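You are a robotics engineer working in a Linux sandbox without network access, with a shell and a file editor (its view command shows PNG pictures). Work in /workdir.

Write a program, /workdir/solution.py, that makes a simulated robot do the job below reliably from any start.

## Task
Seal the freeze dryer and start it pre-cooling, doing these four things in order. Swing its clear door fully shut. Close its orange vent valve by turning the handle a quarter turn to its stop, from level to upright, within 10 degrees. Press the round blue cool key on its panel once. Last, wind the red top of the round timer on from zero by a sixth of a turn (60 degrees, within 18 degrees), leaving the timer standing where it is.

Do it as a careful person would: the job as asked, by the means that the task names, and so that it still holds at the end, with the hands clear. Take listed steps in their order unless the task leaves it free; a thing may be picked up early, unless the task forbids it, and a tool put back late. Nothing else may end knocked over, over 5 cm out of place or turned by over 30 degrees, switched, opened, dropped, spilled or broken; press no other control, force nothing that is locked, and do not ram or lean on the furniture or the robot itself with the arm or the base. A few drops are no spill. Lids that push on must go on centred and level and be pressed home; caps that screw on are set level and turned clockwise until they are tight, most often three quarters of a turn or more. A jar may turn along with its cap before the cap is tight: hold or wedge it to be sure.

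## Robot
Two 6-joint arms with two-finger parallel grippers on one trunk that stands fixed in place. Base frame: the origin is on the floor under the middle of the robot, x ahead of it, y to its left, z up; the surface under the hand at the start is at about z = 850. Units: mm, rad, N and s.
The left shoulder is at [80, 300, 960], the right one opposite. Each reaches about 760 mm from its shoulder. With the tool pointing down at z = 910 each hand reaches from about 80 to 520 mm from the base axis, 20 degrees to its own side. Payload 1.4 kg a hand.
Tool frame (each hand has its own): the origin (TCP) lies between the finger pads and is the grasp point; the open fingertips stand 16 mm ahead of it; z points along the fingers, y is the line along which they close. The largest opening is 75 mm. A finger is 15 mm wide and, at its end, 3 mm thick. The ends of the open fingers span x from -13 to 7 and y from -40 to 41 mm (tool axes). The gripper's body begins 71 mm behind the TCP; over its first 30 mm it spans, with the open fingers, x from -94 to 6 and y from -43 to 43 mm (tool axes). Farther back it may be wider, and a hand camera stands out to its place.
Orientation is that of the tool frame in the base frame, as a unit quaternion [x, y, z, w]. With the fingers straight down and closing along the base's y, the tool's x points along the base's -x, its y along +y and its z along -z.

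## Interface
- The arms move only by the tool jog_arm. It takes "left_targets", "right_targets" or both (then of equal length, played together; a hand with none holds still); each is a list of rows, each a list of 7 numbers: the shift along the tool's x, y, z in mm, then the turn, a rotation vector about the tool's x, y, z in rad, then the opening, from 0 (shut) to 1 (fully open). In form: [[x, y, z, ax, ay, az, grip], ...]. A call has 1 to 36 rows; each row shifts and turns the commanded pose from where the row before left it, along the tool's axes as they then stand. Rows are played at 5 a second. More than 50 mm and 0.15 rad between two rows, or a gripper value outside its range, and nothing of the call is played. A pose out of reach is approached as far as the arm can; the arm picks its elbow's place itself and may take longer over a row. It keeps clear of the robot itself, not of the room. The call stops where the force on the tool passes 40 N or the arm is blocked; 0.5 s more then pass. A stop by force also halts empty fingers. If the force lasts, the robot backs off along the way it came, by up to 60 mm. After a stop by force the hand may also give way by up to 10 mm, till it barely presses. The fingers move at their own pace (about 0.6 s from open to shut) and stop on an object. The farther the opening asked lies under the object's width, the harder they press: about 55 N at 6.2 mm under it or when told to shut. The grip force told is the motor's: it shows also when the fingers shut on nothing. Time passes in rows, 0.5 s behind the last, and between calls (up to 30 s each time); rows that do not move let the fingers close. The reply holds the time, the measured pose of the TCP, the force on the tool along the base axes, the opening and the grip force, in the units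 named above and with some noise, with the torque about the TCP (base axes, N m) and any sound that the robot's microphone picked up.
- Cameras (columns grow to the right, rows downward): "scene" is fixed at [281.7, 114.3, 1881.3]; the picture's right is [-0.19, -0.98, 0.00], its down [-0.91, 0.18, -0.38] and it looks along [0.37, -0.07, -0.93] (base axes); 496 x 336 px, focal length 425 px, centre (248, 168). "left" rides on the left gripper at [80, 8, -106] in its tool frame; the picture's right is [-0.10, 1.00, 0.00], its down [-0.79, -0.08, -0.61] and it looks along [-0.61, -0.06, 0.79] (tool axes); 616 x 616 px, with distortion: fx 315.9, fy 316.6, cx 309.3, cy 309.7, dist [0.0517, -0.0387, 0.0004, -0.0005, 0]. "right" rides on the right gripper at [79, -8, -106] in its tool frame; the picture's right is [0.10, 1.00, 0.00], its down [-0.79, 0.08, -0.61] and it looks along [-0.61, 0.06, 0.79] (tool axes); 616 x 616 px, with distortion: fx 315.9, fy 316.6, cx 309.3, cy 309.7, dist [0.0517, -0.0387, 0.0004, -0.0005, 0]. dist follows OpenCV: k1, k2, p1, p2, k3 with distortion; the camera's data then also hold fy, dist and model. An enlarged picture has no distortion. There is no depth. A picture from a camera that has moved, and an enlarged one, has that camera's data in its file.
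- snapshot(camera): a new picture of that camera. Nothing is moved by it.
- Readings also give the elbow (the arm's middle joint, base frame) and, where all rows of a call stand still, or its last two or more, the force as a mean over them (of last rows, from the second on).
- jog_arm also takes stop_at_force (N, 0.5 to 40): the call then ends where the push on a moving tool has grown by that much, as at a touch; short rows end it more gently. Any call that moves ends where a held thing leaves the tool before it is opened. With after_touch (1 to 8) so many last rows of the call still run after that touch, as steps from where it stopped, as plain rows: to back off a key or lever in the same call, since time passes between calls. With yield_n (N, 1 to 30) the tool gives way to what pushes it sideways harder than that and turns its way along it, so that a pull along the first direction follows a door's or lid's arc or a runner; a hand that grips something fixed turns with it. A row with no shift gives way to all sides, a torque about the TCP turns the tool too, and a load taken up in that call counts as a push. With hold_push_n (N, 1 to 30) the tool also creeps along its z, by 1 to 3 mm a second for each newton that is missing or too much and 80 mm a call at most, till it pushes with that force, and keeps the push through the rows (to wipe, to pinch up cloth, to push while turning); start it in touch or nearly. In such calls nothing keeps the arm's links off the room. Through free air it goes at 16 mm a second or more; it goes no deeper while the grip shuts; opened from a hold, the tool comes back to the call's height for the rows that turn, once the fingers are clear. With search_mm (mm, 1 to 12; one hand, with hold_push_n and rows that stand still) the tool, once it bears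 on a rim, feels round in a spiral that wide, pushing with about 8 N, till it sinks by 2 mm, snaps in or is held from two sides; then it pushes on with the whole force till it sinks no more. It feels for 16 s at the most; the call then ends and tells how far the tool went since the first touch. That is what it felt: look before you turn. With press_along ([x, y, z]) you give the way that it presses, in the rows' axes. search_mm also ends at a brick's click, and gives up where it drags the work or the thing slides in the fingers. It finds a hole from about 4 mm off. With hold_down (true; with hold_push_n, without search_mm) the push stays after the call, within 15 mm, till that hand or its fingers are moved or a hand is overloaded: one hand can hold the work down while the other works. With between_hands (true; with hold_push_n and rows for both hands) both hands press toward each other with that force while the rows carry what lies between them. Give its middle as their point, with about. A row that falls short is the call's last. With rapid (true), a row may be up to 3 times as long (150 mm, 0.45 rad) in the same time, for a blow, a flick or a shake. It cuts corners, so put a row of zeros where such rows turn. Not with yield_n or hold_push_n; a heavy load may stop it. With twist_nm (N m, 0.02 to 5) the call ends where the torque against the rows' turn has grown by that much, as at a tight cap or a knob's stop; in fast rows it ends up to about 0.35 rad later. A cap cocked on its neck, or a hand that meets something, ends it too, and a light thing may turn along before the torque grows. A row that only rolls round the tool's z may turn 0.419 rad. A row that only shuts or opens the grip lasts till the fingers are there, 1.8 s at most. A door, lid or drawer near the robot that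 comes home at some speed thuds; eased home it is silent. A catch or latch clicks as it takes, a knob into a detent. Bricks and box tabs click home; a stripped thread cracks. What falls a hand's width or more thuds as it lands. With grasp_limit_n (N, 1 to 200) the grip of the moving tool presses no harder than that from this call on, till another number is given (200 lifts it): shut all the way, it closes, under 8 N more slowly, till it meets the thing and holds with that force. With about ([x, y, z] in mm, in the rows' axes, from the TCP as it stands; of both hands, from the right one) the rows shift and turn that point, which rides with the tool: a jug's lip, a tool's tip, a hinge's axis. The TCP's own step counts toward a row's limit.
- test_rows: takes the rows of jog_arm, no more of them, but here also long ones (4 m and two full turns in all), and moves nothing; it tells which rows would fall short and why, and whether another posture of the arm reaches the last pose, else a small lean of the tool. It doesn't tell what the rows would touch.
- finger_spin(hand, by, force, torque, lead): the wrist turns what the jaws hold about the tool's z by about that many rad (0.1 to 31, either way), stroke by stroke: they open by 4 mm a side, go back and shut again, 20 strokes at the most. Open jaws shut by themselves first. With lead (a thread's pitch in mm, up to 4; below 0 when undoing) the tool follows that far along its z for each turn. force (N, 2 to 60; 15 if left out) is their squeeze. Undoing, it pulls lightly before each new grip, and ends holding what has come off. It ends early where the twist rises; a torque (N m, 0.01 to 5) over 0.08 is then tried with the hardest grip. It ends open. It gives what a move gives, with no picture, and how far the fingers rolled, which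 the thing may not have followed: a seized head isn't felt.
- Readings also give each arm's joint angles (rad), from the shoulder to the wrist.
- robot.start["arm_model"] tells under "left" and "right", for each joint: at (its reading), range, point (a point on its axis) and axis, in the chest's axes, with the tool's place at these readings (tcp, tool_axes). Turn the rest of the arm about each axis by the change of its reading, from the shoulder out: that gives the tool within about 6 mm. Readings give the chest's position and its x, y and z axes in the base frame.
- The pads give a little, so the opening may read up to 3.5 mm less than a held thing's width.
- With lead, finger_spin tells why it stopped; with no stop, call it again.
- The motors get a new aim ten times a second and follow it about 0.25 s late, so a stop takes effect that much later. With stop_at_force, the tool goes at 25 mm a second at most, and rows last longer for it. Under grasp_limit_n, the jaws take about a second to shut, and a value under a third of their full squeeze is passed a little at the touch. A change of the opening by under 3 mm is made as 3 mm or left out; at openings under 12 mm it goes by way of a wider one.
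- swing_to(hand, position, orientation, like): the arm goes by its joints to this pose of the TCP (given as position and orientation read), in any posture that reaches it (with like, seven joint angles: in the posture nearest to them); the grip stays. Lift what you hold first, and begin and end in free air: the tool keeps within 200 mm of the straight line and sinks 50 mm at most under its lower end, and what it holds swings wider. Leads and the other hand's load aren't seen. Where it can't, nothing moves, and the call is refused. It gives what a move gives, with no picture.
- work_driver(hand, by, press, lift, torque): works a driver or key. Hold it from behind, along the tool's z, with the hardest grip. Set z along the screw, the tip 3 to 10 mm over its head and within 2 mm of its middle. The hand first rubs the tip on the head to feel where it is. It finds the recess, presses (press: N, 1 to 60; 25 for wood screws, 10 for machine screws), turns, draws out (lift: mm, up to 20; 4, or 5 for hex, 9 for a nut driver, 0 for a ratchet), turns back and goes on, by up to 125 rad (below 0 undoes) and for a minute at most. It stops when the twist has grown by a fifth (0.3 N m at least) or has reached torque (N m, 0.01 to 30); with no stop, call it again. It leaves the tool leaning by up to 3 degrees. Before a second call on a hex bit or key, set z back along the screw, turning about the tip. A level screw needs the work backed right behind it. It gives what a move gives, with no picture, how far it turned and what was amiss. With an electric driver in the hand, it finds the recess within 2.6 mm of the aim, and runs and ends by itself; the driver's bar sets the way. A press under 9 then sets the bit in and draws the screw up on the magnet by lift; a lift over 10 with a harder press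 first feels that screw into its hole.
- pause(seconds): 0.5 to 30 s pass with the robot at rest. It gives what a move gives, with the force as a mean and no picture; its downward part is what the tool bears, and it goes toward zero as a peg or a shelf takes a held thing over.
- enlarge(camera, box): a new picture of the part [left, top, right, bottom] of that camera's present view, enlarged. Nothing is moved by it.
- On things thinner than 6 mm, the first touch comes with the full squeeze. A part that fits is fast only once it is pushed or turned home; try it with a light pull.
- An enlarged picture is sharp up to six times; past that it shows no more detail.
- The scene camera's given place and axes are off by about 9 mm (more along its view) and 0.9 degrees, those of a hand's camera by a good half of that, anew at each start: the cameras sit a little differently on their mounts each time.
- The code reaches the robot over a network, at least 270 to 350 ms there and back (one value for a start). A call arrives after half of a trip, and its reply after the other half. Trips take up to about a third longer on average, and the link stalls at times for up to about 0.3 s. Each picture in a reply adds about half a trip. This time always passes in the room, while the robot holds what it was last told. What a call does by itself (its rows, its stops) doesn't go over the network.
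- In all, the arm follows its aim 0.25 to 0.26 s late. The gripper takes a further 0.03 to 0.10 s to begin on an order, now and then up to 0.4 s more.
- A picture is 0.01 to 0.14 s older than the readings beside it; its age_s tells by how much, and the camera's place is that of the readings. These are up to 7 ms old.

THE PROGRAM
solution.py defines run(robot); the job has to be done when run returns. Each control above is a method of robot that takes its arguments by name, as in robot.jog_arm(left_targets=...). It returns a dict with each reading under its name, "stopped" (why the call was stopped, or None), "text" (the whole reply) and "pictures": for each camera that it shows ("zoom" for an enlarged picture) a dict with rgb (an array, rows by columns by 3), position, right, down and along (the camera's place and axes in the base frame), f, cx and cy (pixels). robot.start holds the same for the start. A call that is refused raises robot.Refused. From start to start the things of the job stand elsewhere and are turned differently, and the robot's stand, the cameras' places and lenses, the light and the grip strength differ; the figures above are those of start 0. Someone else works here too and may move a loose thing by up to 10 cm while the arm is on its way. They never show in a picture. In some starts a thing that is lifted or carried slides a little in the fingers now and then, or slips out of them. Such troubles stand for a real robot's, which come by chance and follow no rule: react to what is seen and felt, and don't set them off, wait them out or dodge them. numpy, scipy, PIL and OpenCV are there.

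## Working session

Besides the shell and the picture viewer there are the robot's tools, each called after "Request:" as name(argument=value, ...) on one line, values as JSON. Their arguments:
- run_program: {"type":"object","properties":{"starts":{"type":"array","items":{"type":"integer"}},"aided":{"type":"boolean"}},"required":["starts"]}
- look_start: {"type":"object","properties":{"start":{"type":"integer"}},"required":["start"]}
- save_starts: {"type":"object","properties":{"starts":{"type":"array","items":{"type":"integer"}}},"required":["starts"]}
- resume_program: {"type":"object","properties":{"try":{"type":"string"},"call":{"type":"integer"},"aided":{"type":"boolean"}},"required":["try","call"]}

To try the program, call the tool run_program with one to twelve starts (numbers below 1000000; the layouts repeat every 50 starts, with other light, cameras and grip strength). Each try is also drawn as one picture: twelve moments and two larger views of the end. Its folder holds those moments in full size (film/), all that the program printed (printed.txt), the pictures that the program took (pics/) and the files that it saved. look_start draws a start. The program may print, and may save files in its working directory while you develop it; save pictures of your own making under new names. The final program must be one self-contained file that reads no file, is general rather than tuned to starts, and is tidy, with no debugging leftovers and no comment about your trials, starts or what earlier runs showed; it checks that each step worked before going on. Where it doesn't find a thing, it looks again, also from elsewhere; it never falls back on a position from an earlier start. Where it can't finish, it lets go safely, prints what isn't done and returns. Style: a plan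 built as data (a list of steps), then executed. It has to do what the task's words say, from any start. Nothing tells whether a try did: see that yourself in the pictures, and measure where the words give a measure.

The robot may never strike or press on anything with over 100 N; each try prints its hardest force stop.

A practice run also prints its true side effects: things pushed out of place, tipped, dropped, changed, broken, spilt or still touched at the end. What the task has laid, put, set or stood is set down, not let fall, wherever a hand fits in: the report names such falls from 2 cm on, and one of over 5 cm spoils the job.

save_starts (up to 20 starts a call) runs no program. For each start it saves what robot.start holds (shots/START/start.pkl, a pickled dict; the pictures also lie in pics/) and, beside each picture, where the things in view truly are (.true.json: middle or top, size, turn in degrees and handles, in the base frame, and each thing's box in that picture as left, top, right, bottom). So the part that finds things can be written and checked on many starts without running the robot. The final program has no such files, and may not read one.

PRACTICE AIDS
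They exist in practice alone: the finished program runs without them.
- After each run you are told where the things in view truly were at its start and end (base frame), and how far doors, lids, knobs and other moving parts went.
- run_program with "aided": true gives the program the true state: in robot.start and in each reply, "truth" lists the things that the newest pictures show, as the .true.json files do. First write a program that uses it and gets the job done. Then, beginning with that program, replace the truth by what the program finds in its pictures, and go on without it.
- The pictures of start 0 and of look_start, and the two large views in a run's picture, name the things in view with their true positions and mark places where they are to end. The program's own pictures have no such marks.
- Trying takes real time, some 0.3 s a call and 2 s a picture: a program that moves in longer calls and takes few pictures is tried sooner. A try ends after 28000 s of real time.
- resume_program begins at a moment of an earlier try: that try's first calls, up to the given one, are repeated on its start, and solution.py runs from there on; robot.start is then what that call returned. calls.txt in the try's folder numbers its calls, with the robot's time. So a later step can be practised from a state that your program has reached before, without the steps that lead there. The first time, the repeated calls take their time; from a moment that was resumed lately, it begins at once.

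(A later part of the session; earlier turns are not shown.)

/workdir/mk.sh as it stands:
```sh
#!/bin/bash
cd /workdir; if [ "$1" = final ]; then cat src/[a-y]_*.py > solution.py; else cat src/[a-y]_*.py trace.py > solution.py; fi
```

```bash
cd /workdir && cat src/b_camera.py src/c_hand_shape.py src/d_timer.py src/e_room.py trace.py
```

```text
# ---------------------------------------------------------------- pictures

class Picture:
    """A picture with its lens and the camera's pose as read."""

    def __init__(self, data):
        self.rgb = np.ascontiguousarray(data["rgb"])
        self.focal = np.array([data["f"], data.get("fy", data["f"])])
        self.centre = np.array([data["cx"], data["cy"]])
        self.dist = np.array(data.get("dist", np.zeros(5)), float)
        axes = np.transpose([data["right"], data["down"], data["along"]])
        self.read = frame(exp_rot(log_rot(axes)), data["position"])
        self.smooth = cv2.GaussianBlur(self.rgb.astype(np.float32), (0, 0), 0.7)
        self.light = np.log(self.smooth.mean(2) + 40)

    def project(self, points, pose):
        """Pixels of points, the camera standing at pose; far off for points out of view."""
        local = (np.asarray(points, float) - pose[:3, 3]) @ pose[:3, :3]
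        x, y = np.moveaxis(local[..., :2] / np.maximum(local[..., 2:], 1e-3), -1, 0)
        k1, k2, p1, p2, k3 = self.dist
        r = np.minimum(x * x + y * y, 2.2)
        gain = 1 + r * (k1 + r * (k2 + r * k3))
        bent = [x * gain + 2 * p1 * x * y + p2 * (r + 2 * x * x), y * gain + p1 * (r + 2 * y * y) + 2 * p2 * x * y]
        return np.stack(bent, -1) * self.focal + self.centre

    def rays(self, pixels, pose):
        matrix = np.array([[self.focal[0], 0, self.centre[0]], [0, self.focal[1], self.centre[1]], [0, 0, 1]])
        flat = cv2.undistortPoints(np.asarray(pixels, float).reshape(-1, 1, 2), matrix, self.dist).reshape(-1, 2)
        return unit(np.c_[flat, np.ones(len(flat))] @ pose[:3, :3].T)

    def on_plane(self, pixels, pose, axis, level):
        """Where the rays through pixels meet the plane on which one coordinate equals level."""
        rays = self.rays(pixels, pose)
        return pose[:3, 3] + rays * ((level - pose[axis, 3]) / rays[:, axis])[:, None]

    def colour(self, name):
        """How strongly each pixel shows a colour; about 0 for grey and 0.5 or more for the colour."""
        r, g, b = np.moveaxis(self.smooth, -1, 0)
        if name == "blue":
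            return (b - r) / (b + 90)
        if name == "orange":
            return np.minimum(r - g, 4 * (g - b)) / (r + 30)
        return np.minimum(r - g, r - g - 2.5 * (g - b)) / (r + 30)


View = namedtuple("View", "picture camera hidden")


def sample(image, pixels):
    """An image's values at fractional pixels; NaN outside it."""
    return map_coordinates(image, [pixels[..., 1], pixels[..., 0]], order=1, cval=np.nan)


def blobs(mask, least):
    """Pixel lists of a mask's connected parts, largest first."""
    count, labels, stats, _ = cv2.connectedComponentsWithStats(mask.astype(np.uint8))
    order = sorted(range(1, count), key=lambda i: -stats[i, cv2.CC_STAT_AREA])
    return [np.argwhere(labels == i)[:, ::-1] for i in order[:6] if stats[i, cv2.CC_STAT_AREA] >= least]


def seek_edges(image, pixels, normals, reach, least):
    """Along each normal, the steepest rise of the image within reach, and whether there is one."""
    steps = np.arange(-reach - 1, reach + 1.01, 0.5)
    values = sample(image, pixels[:, None] + normals[:, None] * steps[:, None])
    rise, steps = np.nan_to_num(values[:, 2:] - values[:, :-2]), steps[1:-1]
    best = np.clip(np.argmax(rise * (1 - 0.3 * (steps / reach) ** 2), 1), 1, len(steps) - 2)
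    before, top, after = (rise[np.arange(len(best)), best + k] for k in (-1, 0, 1))
    offset = steps[best] + 0.5 * np.clip(0.5 * (before - after) / np.minimum(before - 2 * top + after, -1e-6), -1, 1)
    found = (top > least) & (top >= before) & (top >= after) & np.isfinite(values).all(1)
    return pixels + normals * offset[:, None], found


# ---------------------------------------------------------------- the hand's shape (tool frame)

FULL_GAP = 75.0
TIP_AHEAD = 16.0
TIP_CORNERS = np.array([[5.3, -38.7, 14.5], [5.3, 39.7, 14.5]])     # of the open fingers, as the camera sees them
FINGER_SECTIONS = np.array([[16, -7, 3], [-10, -31, 9], [-32, -51, 18], [-48, -82, 24], [-64, -95, 24]])
FINGER_EDGE = 6.5       # sections above: z, least x, thickness; this is the greatest x of all of them


def finger_section(z, gap):
    """The corners of both fingers' sections at one z."""
    back, thick = (np.interp(-z, -FINGER_SECTIONS[:, 0], FINGER_SECTIONS[:, k]) for k in (1, 2))
    corners = box_corners((back, gap / 2), (FINGER_EDGE, gap / 2 + thick))
    return [np.c_[corners * (1, side), np.full(4, z)] for side in (-1, 1)]


def hand_mask(picture, mount, gap):
    """Pixels that the hand covers in its own camera's picture."""
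    parts = [box_corners((-95, -48, -85), (7, 48, -65)), box_corners((-70, -30, -130), (-12, 30, -85))]
    for near, far in zip(FINGER_SECTIONS[:, 0], FINGER_SECTIONS[1:, 0]):
        parts += [np.vstack(pair) for pair in zip(finger_section(near, gap), finger_section(far, gap))]
    mask = np.zeros(picture.light.shape, np.uint8)
    for part in parts:
        pixels = np.clip(picture.project(part, mount), -9000, 9000).astype(np.int32)
        cv2.fillConvexPoly(mask, cv2.convexHull(pixels), 1)
    return cv2.dilate(mask, np.ones((11, 11), np.uint8)).astype(np.float32)


def find_fingertip(picture, mount, side):
    """Pixel of an open finger's foremost corner, or None."""
    corner = TIP_CORNERS[(side + 1) // 2]
    pixel = picture.project(corner, mount)
    outline = picture.project(corner + [[-12, -1.5 * side, 0], [0, -1.5 * side, 0], [0, 1.5 * side, 0],
                                        [0, 7 * side, -22]], mount) - pixel
    inside = outline[[0, 3]].mean(0)
    points, normals = [], []
    for a, b in zip(outline, outline[1:]):
        normal = unit((b - a)[::-1] * (1, -1))
        points += list(np.linspace(a, b, 8))
        normals += [normal * np.sign(normal @ (a - inside))] * 8
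    tries = pixel + np.array(list(product(range(-40, 41), repeat=2)))[:, None] + points
    rise = np.nan_to_num(sample(picture.light, tries + 1.5 * np.array(normals))
                         - sample(picture.light, tries - 1.5 * np.array(normals)))
    score = (np.sign(rise) * np.sqrt(np.abs(rise))).mean(1)
    if score.max() < 0.25:
        return None
    pixel = tries[np.argmax(score), 0] - points[0]
    grid = pixel + np.stack(np.meshgrid(np.arange(-8, 8, 0.25), np.arange(-10, 8, 0.25)), -1)
    patch = sample(picture.light, grid)
    dark = blobs(patch < (np.percentile(patch[-16:], 15) + np.median(patch[:24])) / 2, 100)
    if not dark:
        return None
    top = dark[0][dark[0][:, 1] <= dark[0][:, 1].min() + 6]
    return grid[0, 0] + 0.25 * np.array([top[:, 0].mean(), top[:, 1].min()])


def true_mount(picture, mount):
    """The camera's pose on the tool, corrected by where it sees the open fingertips; or None."""
    pixels = [find_fingertip(picture, mount, side) for side in (-1, 1)]
    if any(pixel is None for pixel in pixels):
        return None

    def moved(x):
        return mount @ frame(exp_rot(x[3:]), x[:3])

    def misfit(x):
        return np.r_[(picture.project(TIP_CORNERS, moved(x)) - pixels).ravel() / 0.5, x[:3] / (3, 3, 6), x[3:] / 0.01]

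    fit = least_squares(misfit, np.zeros(6), x_scale=(1, 1, 1, 0.01, 0.01, 0.01))
    return moved(fit.x) if fit.cost < 18 else None


# ---------------------------------------------------------------- the timer
# Its place is the middle of its underside; heights are measured from there.

TIMER_RADIUS = 31.0
TIMER_SEAM = 34.5       # where its foot ends and its top begins
TIMER_HEIGHT = 62.0
TIMER_CROWN = 17.0      # radius at that height
CAP_PROFILE = ((31.0, 47.0), (28.4, 54.6), (20.0, 58.3))     # radius and height of the red part's edges
CAP = np.vstack([ring(*edge) for edge in CAP_PROFILE])


def cap_outline(view, timer, count=72):
    """Points spread evenly along the outline of the red cap, and the outline's normals in the picture."""
    pixels = np.clip(view.picture.project(CAP + timer, view.camera), -9000, 9000)
    hull = cv2.convexHull(pixels.astype(np.float32), returnPoints=False).ravel()
    hull = np.r_[hull, hull[0]]
    sides = np.diff(pixels[hull], axis=0)
    along = np.r_[0, np.cumsum(np.linalg.norm(sides / np.ptp(pixels, axis=0), axis=1))]
    marks = (np.arange(count) + 0.5) / count * along[-1]
    points = np.transpose([np.interp(marks, along, column) for column in CAP[hull].T])
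    return points, unit(sides[np.searchsorted(along, marks) - 1])[:, ::-1] * (1, -1)


def fit_timer(view, guess):
    """The timer's place from the outline of its red cap, or None if no such cap is there."""
    picture, camera, timer = view.picture, view.camera, guess
    red = np.maximum(picture.colour("red"), 0)
    coarse, fine = np.minimum(red, 0.4), red * (picture.smooth[..., 0] + 30) / 120
    size = np.ptp(picture.project(CAP + guess, camera), axis=0).max()
    if not 5 < size < 400:
        return None
    for image, share in ((coarse, 0.25), (coarse, 0.15), (coarse, 0.08), (fine, 0.04), (fine, 0.02)):
        reach = max(2, round(size * share))
        rim, normals = cap_outline(view, timer)
        edges, found = seek_edges(-image, picture.project(rim + timer, camera), normals, reach, 0.04)
        use = found & (sample(view.hidden, edges) == 0)
        if use.sum() < 25:
            return None

        def misfit(x):
            miss = ((picture.project(rim[use] + x, camera) - edges[use]) * normals[use]).sum(1)
            return np.r_[miss, (x[2] - guess[2]) * reach / 40]

        fit = least_squares(misfit, timer, loss="cauchy", f_scale=reach / 3, max_nfev=12)
        timer = fit.x
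    good = (np.abs(fit.fun[:-1]) < 0.6 + size / 150).sum() >= 32
    return timer if good and abs(timer[2] - guess[2]) < 0.15 * np.linalg.norm(guess - camera[:3, 3]) + 15 else None


def spot_timer(view, table):
    """The timer's place on a table of the given height, or None."""
    red = cv2.morphologyEx((view.picture.colour("red") > 0.25).astype(np.uint8), cv2.MORPH_OPEN, np.ones((3, 3)))
    for blob in blobs(red, 40):
        middle = (blob.min(0) + blob.max(0)) / 2
        guess = view.picture.on_plane([middle], view.camera, 2, table + 53)[0] - 53 * Z
        if view.picture.rays([middle], view.camera)[0, 2] < -0.1:
            timer = fit_timer(view, guess)
            if timer is not None:
                return timer
    return None


def unrolled(view, timer, image, heights):
    """An image of the timer's side: a row for each height, a column for each degree, NaN where it does not show."""
    outward = ring(1, 0, np.arange(360))
    points = timer + TIMER_RADIUS * outward + np.asarray(heights)[:, None, None] * Z
    sight = view.camera[:3, 3] - points
    pixels = view.picture.project(points, view.camera)
    shown = ((unit(sight * (1, 1, 0)) * outward).sum(-1) > 0.42) & (sample(view.hidden, pixels) == 0)
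    return np.where(shown, sample(image, pixels), np.nan)


def scale_marks(view, timer):
    """The ticks and numbers round the timer's top, freed of shading."""
    light = view.picture.light
    return unrolled(view, timer, light - cv2.medianBlur(light, 5) / 2 - cv2.blur(light, (9, 9)) / 2, np.arange(37, 45.6, 0.7))


def top_turn(before, after, expected):
    """How far the top has turned clockwise between two of its scales, near what is expected; or None."""
    matches = []
    for angle in round(expected) + np.arange(-25, 26):
        a, b = before, np.roll(after, angle, 1)
        both = np.isfinite(a + b)
        matches.append((np.corrcoef(a[both], b[both])[0, 1] if both.sum() > 400 else 0, float(angle)))
    match, angle = max(matches)
    return angle if match > 0.4 else None


def index_mark(view, timer):
    """The bearing of the red mark on the timer's foot, or None if it does not show."""
    red = np.nan_to_num(np.median(unrolled(view, timer, view.picture.colour("red"), np.arange(26, 32.0)), 0))
    return float(np.argmax(red)) if red.max() > 0.15 else None


# ---------------------------------------------------------------- what the arms must keep clear of


def hand_balls(gap):
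    """Centres and radii of balls that outline the hand."""
    balls = []
    for z in (16, 8, 0, -10, -21, -32, -48, -64):
        for corners in finger_section(z, gap):
            balls += [[*point, 0] for point in np.linspace(corners[:2], corners[2:], 4).reshape(-1, 3)]
    balls += [[x, y, -80, 10] for x in np.linspace(-85, -3, 4) for y in np.linspace(-38, 38, 4)]
    balls += [[-42, 0, z, 31] for z in (-110, -135, -160, -185)]
    balls += [[x, 0, -114, 10] for x in (0, 17, 34, 51, 68)]
    balls += [[85, y, -114, 16] for y in (-8, 8)]
    return np.array(balls, float)


def box_distance(points, low, high):
    excess = np.maximum(np.subtract(low, points), np.subtract(points, high))
    return np.linalg.norm(np.maximum(excess, 0), axis=-1) + np.minimum(excess.max(-1), 0)


def rod_distance(across, along, radius, low, high):
    """Distance to a cylinder, from the offsets across its axis and the place along it."""
    return box_distance(np.stack([np.linalg.norm(across, axis=-1), along], -1), (-radius, low), (radius, high))


def timer_distance(points, timer):
    """Distance to the timer: a cylinder with its upper edge bevelled."""
    across, height = np.linalg.norm(points[..., :2] - timer[:2], axis=-1), points[..., 2] - TABLE
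    bevel = 0.5 * (across - TIMER_CROWN) + 0.87 * (height - TIMER_HEIGHT)
    return np.maximum(box_distance(np.stack([across, height], -1), (-TIMER_RADIUS, 0), (TIMER_RADIUS, TIMER_HEIGHT)), bevel)


class Room:
    """The things around the arms, in the dryer's frame."""

    def __init__(self):
        self.door_angles = []       # where the door may be
        self.timer = None           # its place, once seen

    def distance(self, points, ignore=()):
        """Distance from each point to the nearest thing that is not ignored."""
        gaps = [points[..., 2] - TABLE,
                box_distance(points, (-16, -3, -166), (0, 28, -119)),           # power switch
                box_distance(points, (-8, -73, -11), (0, -51, 11)),             # vacuum key
                box_distance(points, (60, -600, TABLE), (500, -118, 60))]       # things beside the cabinet
        if "cabinet" not in ignore:
            gaps.append(box_distance(points, (-2, -118, TABLE), (500, 335, 128)))
        if "valve" not in ignore:
            gaps.append(rod_distance(points[..., 1:] - VALVE[1:], points[..., 0], 23, VALVE[0] - BAR_HALF[0], 0))
        for angle in self.door_angles:
            local = place(inverse(door_frame(angle)), points)
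            gaps.append(box_distance(local, HANDLE - (8, 8, 62), HANDLE + (42, 8, 62)))
            if "door" not in ignore:
                gaps.append(box_distance(local, (-8, -DOOR_WIDTH - 2, -122), (8, 8, 122)))
        if self.timer is not None and "timer" not in ignore:
            gaps.append(timer_distance(points, self.timer))
        return np.min(gaps, 0)


# ======== development tracing (not part of the final program)
import pickle, time as _time, functools, traceback
np.set_printoptions(precision=1, suppress=True, linewidth=200)
LOG=open('log.txt','w'); TR={'n':0,'T':{},'t':0}
def fmt(x):
    if isinstance(x,(float,np.floating)): return '%.1f'%x
    if isinstance(x,Arm): return x.side
    if isinstance(x,View): return 'view'
    if isinstance(x,np.ndarray): return str(x[:3,3]) if x.shape==(4,4) else str(x) if x.size<8 else 'arr'
    if isinstance(x,(tuple,list)): return '('+' '.join(map(fmt,x))+')'
    if isinstance(x,Job): return ''
    return str(x) if not callable(x) else x.__name__
def log(*a): LOG.write('%5.0f '%TR['t']+' '.join(map(fmt,a))+'\n'); LOG.flush()
def truth():
    T=TR['T']
    return [T[k].get('now') for k in ('freeze dryer door','vent valve','cool key','dial') if k in T]+([T['kitchen timer']['centre'][:2],T['kitchen timer']['yaw']] if 'kitchen timer' in T else [])
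def state(arm): 
    r=arm.reply; TR['t']=r['time']
    return arm.side[0],arm.pose[:3,3],'F',arm.force,'gap',arm.gap,'bend %.2f'%arm.joints[2],[l[:90] for l in r['text'].split('\n') if 'heard' in l or 'reach' in l or 'stopped' in l or 'touch' in l] or ''
def traced(owner,name,after):
    f=owner[name] if isinstance(owner,dict) else getattr(owner,name)
    @functools.wraps(f)
    def g(*a,**k):
        t0=_time.process_time()
        try: r=f(*a,**k)
        except Exception as e: log('!!',name,repr(e)); raise
        after(name,r,_time.process_time()-t0,*a); return r
    if isinstance(owner,dict): owner[name]=g
    else: setattr(owner,name,g)
def _snap(n,v,dt,arm):
    TR['n']+=1; TR['last']=v
    d=dict(v.picture.__dict__); d.pop('smooth'); d.pop('light')
    TR['rec']=[d,v.camera,v.hidden>0,False,dict(TR['T']),arm.side,arm.pose]; pickle.dump(TR['rec'],open('v%02d.pkl'%TR['n'],'wb'))
def _look(n,v,dt,arm):
    if v: TR['rec'][1]=v.camera; TR['rec'][3]=True; pickle.dump(TR['rec'],open('v%02d.pkl'%TR['n'],'wb'))
    log('look v%02d'%TR['n'],arm.side[0],*((arm.sightings[-1][1].hits,'%.2f'%arm.sightings[-1][1].share,'moved',pose_gap(v.camera,TR['last'].camera),'D',arm.dryer[:3,3],np.degrees(arm.offsets)) if v else ('NONE',)))
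traced(Arm,'snapshot',_snap); traced(Arm,'look',_look)
for n in ('travel','settle'): traced(Arm,n,lambda n,r,dt,arm,pose,*a: log(n,*state(arm),'err',pose_gap(arm.pose,pose)))
for n in ('bear','back_off'): traced(Arm,n,lambda n,r,dt,arm,*a: log(n,*state(arm)))
traced(Arm,'set_gap',lambda n,r,dt,arm,*a: len(a)>1 and log('grip',*state(arm)))
traced(Arm,'follow',lambda n,r,dt,arm,*a: len(a)>1 and (r or a[1]==0.5 and len(a[0])==12) and log('follow',*state(arm)))
traced(Arm,'poke',lambda n,r,dt,arm,p,*a: log('poke',*state(arm),p))
for n in ('door_angle','valve_angle','display_width','top_turn','index_mark','valve_stroke','timer_nudge','key_touch','winding_stroke','spot_timer'):
    traced(globals(),n,lambda n,r,dt,*a: log(n,r if n!='display_width' or r is None else '%.2f'%r,'%.1fs'%dt if dt>0.5 else ''))
def _step(n,r,dt,job,step): log('==',step.name,r,truth())
traced(globals(),'carry_out',_step)
CALLS=[]
def _play(n,r,dt,arm,poses):
    CALLS.append(dict(side=arm.side,t=arm.reply['time'],aims=arm.kinematics.solve(np.array(poses)),aim=arm.aim,q=arm.joints,read=arm.read_pose(),lags=arm.lags.copy(),F=arm.force,gap=arm.gap,kind='play',text=arm.reply['text'][:0]+'|'.join(l for l in arm.reply['text'].split('\n') if not l.startswith(('left','right','chest','time')))))
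def _follow(n,r,dt,arm,path,*a): CALLS[-1].update(kind='follow',goal=np.array(path)[-1],args=a); pickle.dump(CALLS,open('calls.pkl','wb'))
traced(Arm,'play',_play); traced(Arm,'follow',_follow)
class Spy:
    def __init__(s,r): s.r=r; s.note(r.start)
    def note(s,x):
        for t in x.get('truth') or []: TR['T'][t['name']]=t
        return x
    def __getattr__(s,k): return getattr(s.r,k)
    def snapshot(s,**k): return s.note(s.r.snapshot(**k))
_run=run
def run(robot): _run(Spy(robot))
```

```bash
cd /workdir && cat src/d_dryer.py; cat dev.py; cat q1.py; ./mk.sh; python3 -c "import solution"
```

```text
# ---------------------------------------------------------------- the dryer
# Its frame: origin on the cabinet's face behind the cool key, x inward, y to the left, z up.

TABLE = -212.0
TABLE_HEIGHT = 850.0
KEY = np.array([-8.0, 0, 0])                 # middle of the cool key's face
KEY_RADIUS = 11.0
VALVE = np.array([-27.0, -68, -134])         # middle of the valve's bar
BAR_HALF = np.array([10.0, 22, 6])           # the bar's half sizes, level
HINGE = np.array([-14.0, 314, -32])
DOOR_WIDTH = 260.0
DOOR_HALF = np.array([7.0, 120])             # half of its thickness and of its height
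HANDLE = np.array([-42.0, -245, 0])          # middle of its upright grip, in the door's frame

Outline = namedtuple("Outline", "points normals fine")


def face_outline(door_open):
    """Points on the edges of the dryer's face, their normals toward the lighter side, and which are fine detail."""
    points, normals, fine = [], [], []

    def rectangle(x, right, left, bottom, top, detail, step):
        corners = np.array([[x, right, bottom], [x, left, bottom], [x, left, top], [x, right, top]])
        for a, b, normal in zip(corners, np.roll(corners, -1, 0), (-Z, Y, Z, -Y)):
            for point in np.linspace(a, b, int(np.linalg.norm(b - a) / step) + 2)[1:-1]:
                points.append(point), normals.append(normal), fine.append(detail)

    rectangle(-2.0, -105.8, 38.0, -101.9, 113.0, False, 6)         # panel
    rectangle(-4.3, -93.5, 25.9, 28.0, 49.5, True, 7)              # displays
    rectangle(-4.3, -93.5, 25.9, 55.1, 76.6, True, 7)
    rectangle(-2.6, -1.4, 26.8, -164.5, -120.8, False, 6)          # the power switch's bezel
    if door_open:
        rectangle(-1.7, 61.1, 307.8, -150.0, 84.9, False, 16)      # the door's gasket
    for y, angle in product((0, -62), range(0, 360, 24)):          # keys
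        outward = turn(X, angle) @ Y
        points.append(KEY + y * Y + KEY_RADIUS * outward), normals.append(-outward), fine.append(False)
    return Outline(np.array(points), np.array(normals), np.array(fine))


Sighting = namedtuple("Sighting", "camera weight hits share")


def nudged(pose, x):
    """The pose shifted by x[:3] and turned in place by x[3:] / 200 rad."""
    return frame(exp_rot(x[3:] / 200) @ pose[:3, :3], pose[:3, 3] + x[:3])


def pose_gap(a, b):
    """The x for which nudged(b, x) is a."""
    return np.concatenate([a[..., :3, 3] - b[..., :3, 3],
                           200 * log_rot(a[..., :3, :3] @ transposed(b[..., :3, :3]))], -1)


def image_normals(picture, pose, points, normals, tangents):
    """Pixels of edge points and the edges' normals in the picture."""
    pixels = picture.project(points, pose)
    across = unit((picture.project(points + tangents, pose) - pixels)[:, ::-1] * (1, -1) + 1e-9)
    side = np.sign(((picture.project(points + normals, pose) - pixels) * across).sum(1))
    return pixels, across * side[:, None]


def fit_face(picture, hidden, face, guess, reaches):
    """The camera's pose in the dryer's frame, from a guess, by laying the outline on the picture's edges."""
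    pose = guess
    for reach in reaches:
        pixels, normals = image_normals(picture, pose, face.points, face.normals, np.cross(face.normals, X))
        shown = (sample(hidden, pixels) == 0) & (~face.fine | (reach <= 4))
        edges, found = seek_edges(picture.light, pixels, normals, reach, 0.07)
        use = shown & found
        if use.sum() < 30:
            return None

        def misfit(x):
            miss = ((picture.project(face.points[use], nudged(pose, x)) - edges[use]) * normals[use]).sum(1)
            return np.r_[miss, pose_gap(nudged(pose, x), guess) * reach / 150]

        fit = least_squares(misfit, np.zeros(6), loss="cauchy", f_scale=reach / 5, max_nfev=12)
        pose = nudged(pose, fit.x)
    hits = int((np.abs(fit.fun[:-6]) < 0.7).sum())
    spread = np.linalg.inv(fit.jac.T @ fit.jac) * 4.0 + np.diag([0.8, 0.8, 0.8, 0.5, 0.5, 0.5]) ** 2
    return Sighting(pose, np.linalg.cholesky(np.linalg.inv(spread)).T, hits, hits / shown.sum())


def face_guesses(picture, guess):
    """Camera poses, turned about as the guess is, that lay the cool key on a blue spot and the valve on an orange one."""
    oranges = [blob.mean(0) for blob in blobs(picture.colour("orange") > 0.4, 20)]
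    guesses = []
    for blue in blobs(picture.colour("blue") > 0.33, 20):
        rays = picture.rays(blue, guess)
        distance = KEY_RADIUS / (2 * np.sqrt(np.linalg.eigvalsh(np.cov(rays.T))[-1]))
        seed = frame(guess[:3, :3], KEY - distance * unit(rays.mean(0)))
        guesses.append((12 + abs(seed[2, 3] - guess[2, 3]) / 30, seed))
        for orange in oranges:
            def misfit(x):
                miss = picture.project([KEY, VALVE], nudged(seed, x)) - [blue.mean(0), orange]
                return np.r_[miss.ravel(), x[:3] / (0.25 * distance), x[3:] / 15]

            fit = least_squares(misfit, np.zeros(6), max_nfev=20)
            guesses.append((fit.cost, nudged(seed, fit.x)))
    return [pose for _, pose in sorted(guesses, key=lambda item: item[0])[:4]]


def sight_dryer(picture, hidden, face, guess, sure):
    """The best fit of the dryer's face, or None; sure says that the guess is already close."""
    def good(sighting):
        return sighting is not None and sighting.hits >= 70 and sighting.share >= 0.5

    if sure:
        sighting = fit_face(picture, hidden, face, guess, (10, 6, 4, 2.5, 2))
        if good(sighting):
            return sighting
    fits = [fit_face(picture, hidden, face, pose, (20, 14, 9, 6, 4, 2.5, 2)) for pose in face_guesses(picture, guess)]
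    return max(filter(good, fits), key=lambda sighting: sighting.hits, default=None)


def door_frame(angle):
    """The door's frame: origin on its hinge, y back toward the hinge, x into the door from outside."""
    return frame(turn(Z, -np.asarray(angle, float)), HINGE)


def door_scores(view, angles):
    """For each angle, how well the edges of the door's pane and handle lie on edges in the picture."""
    picture, (thick, high) = view.picture, DOOR_HALF
    lines = [((x, -DOOR_WIDTH, -high), (x, -DOOR_WIDTH, high), 0) for x in (-thick, thick)]
    lines += [((-thick, -DOOR_WIDTH, z), (-thick, -DOOR_WIDTH / 2, z), 0) for z in (-high, high)]
    lines += [(HANDLE - 50 * Z, HANDLE + 50 * Z, radius) for radius in (-5, 5)]
    scores = []
    for angle in angles:
        score = 0.0
        for a, b, radius in lines:
            points = place(door_frame(angle), np.linspace(a, b, 30))
            tangent = unit(points[1] - points[0])
            outward = unit(np.cross(points - view.camera[:3, 3], tangent))
            pixels, normals = image_normals(picture, view.camera, points + radius * outward, outward, tangent)
            across = sample(picture.light, pixels + normals * np.arange(-3.5, 3.6, 0.5)[:, None, None])
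            rise = np.nan_to_num(across[3:] - across[:-3]) * (sample(view.hidden, pixels) == 0)
            score += np.abs(np.clip(rise, -0.15, 0.15).mean(1)).max()
        scores.append(score)
    return np.array(scores)


def door_angle(views, least=0):
    """How far the door stands open."""
    angles = np.arange(least, 91)
    return float(angles[np.argmax(sum(door_scores(view, angles) for view in views))])


def bar_corners(angles, inset=0.0):
    """The corners of the valve's bar, for each angle."""
    return VALVE + box_corners(inset - BAR_HALF, BAR_HALF - inset) @ transposed(turn(X, angles))


def valve_angle(view):
    """How far the valve's bar is turned from level, clockwise, from its orange outline; or None."""
    picture, directions = view.picture, ring(1, 0, np.arange(0, 360, 10))[:, :2]
    middle = picture.project(VALVE, view.camera)
    size = np.linalg.norm(picture.project(VALVE + BAR_HALF[1] * Z, view.camera) - middle)
    spots = [blob for blob in blobs(picture.colour("orange") > 0.3, size ** 2 / 2)
             if np.linalg.norm(blob.mean(0) - middle) < size / 2]
    if not spots or sample(view.hidden, spots[0].astype(float)).any():
        return None
    angles = np.arange(-30.0, 121)
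    extents = (picture.project(bar_corners(angles, 1.5), view.camera) @ directions.T).max(1)
    miss = extents - (spots[0] @ directions.T).max(0)
    free = np.c_[directions, np.ones(len(directions))]      # the outline may be shifted or swollen
    spread = (miss - miss @ free @ np.linalg.pinv(free)).std(1)
    return float(angles[np.argmin(spread)]) if spread.min() < 0.06 * size else None


def display_width(view):
    """The share of the temperature display's width that its text spans; None if part of it is hidden."""
    across, up = np.meshgrid(np.linspace(-91, 23, 115), np.linspace(59, 73, 15))
    pixels = view.picture.project(np.stack([np.full_like(up, -4.3), across, up], -1), view.camera)
    if not (sample(view.hidden, pixels) == 0).all():
        return None
    glow = sample(view.picture.smooth[..., 0] - view.picture.smooth[..., 2], pixels)
    lit = np.flatnonzero((glow > 0.5 * np.percentile(glow, 97)).sum(0) >= 3)
    return np.ptp(lit) / len(across[0]) if len(lit) else None
import glob,pickle,time,json,sys,os
for _f in sorted(glob.glob('/workdir/src/[a-y]_*.py')): exec(compile(open(_f).read(),_f,'exec'))
np.set_printoptions(precision=2,suppress=True,linewidth=200)
def load(f): return pickle.load(open(f,'rb'))
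def loadpic(f):
    p=json.load(open(f[:-4]+'.json')); p['rgb']=cv2.imread(f)[:,:,::-1].copy(); return p
def tile(ims,cols,f='v/a.png',w=None):
    if w: ims=[cv2.resize(i,(w,int(i.shape[0]*w/i.shape[1])),interpolation=cv2.INTER_AREA) for i in ims]
    H=max(i.shape[0] for i in ims);W=max(i.shape[1] for i in ims); rows=(len(ims)+cols-1)//cols
    o=np.zeros((H*rows,W*cols,3),np.uint8)
    for k,i in enumerate(ims): o[k//cols*H:k//cols*H+i.shape[0],k%cols*W:k%cols*W+i.shape[1]]=i
    cv2.imwrite(f,o[:,:,::-1])
def dots(im,uv,col=(255,0,255),r=1,k=1):
    for u in np.reshape(uv,(-1,2)):
        if np.abs(u).max()<3000: cv2.circle(im,tuple(int(a) for a in ((u+.5)*k-.5).round()),r,col,-1)
def loadview(f):
    d,cam,hid,cal,T=load(f)[:5]; p=Picture.__new__(Picture); p.__dict__.update(d)
    p.smooth=cv2.GaussianBlur(p.rgb.astype(np.float32),(0,0),0.7); p.light=np.log(p.smooth.mean(2)+40)
    return View(p,cam,hid.astype(np.float32)),T
class Fake:
    def __init__(s,n): s.start=load(f'/workdir/shots/{n}/start.pkl')
def fakejob(n):
    j=Job(Fake(n)); t={x['name']:x for x in json.load(open(f'/workdir/shots/{n}/pics/000_scene.true.json'))['things']}
    D=np.array(t['vent valve']['pivot'])-[-14,-68,-134]
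    for a in j.arms: a.dryer=frame(position=D)
    j.room.timer=np.array(t['kitchen timer']['centre'])-D-17*Z; j.room.door_angles=[0]
    return j
exec(open('dev.py').read())
fs=sys.argv[2:]
tile([loadview('runs/'+f+'.pkl')[0].picture.rgb for f in fs],int(sys.argv[1]))
```

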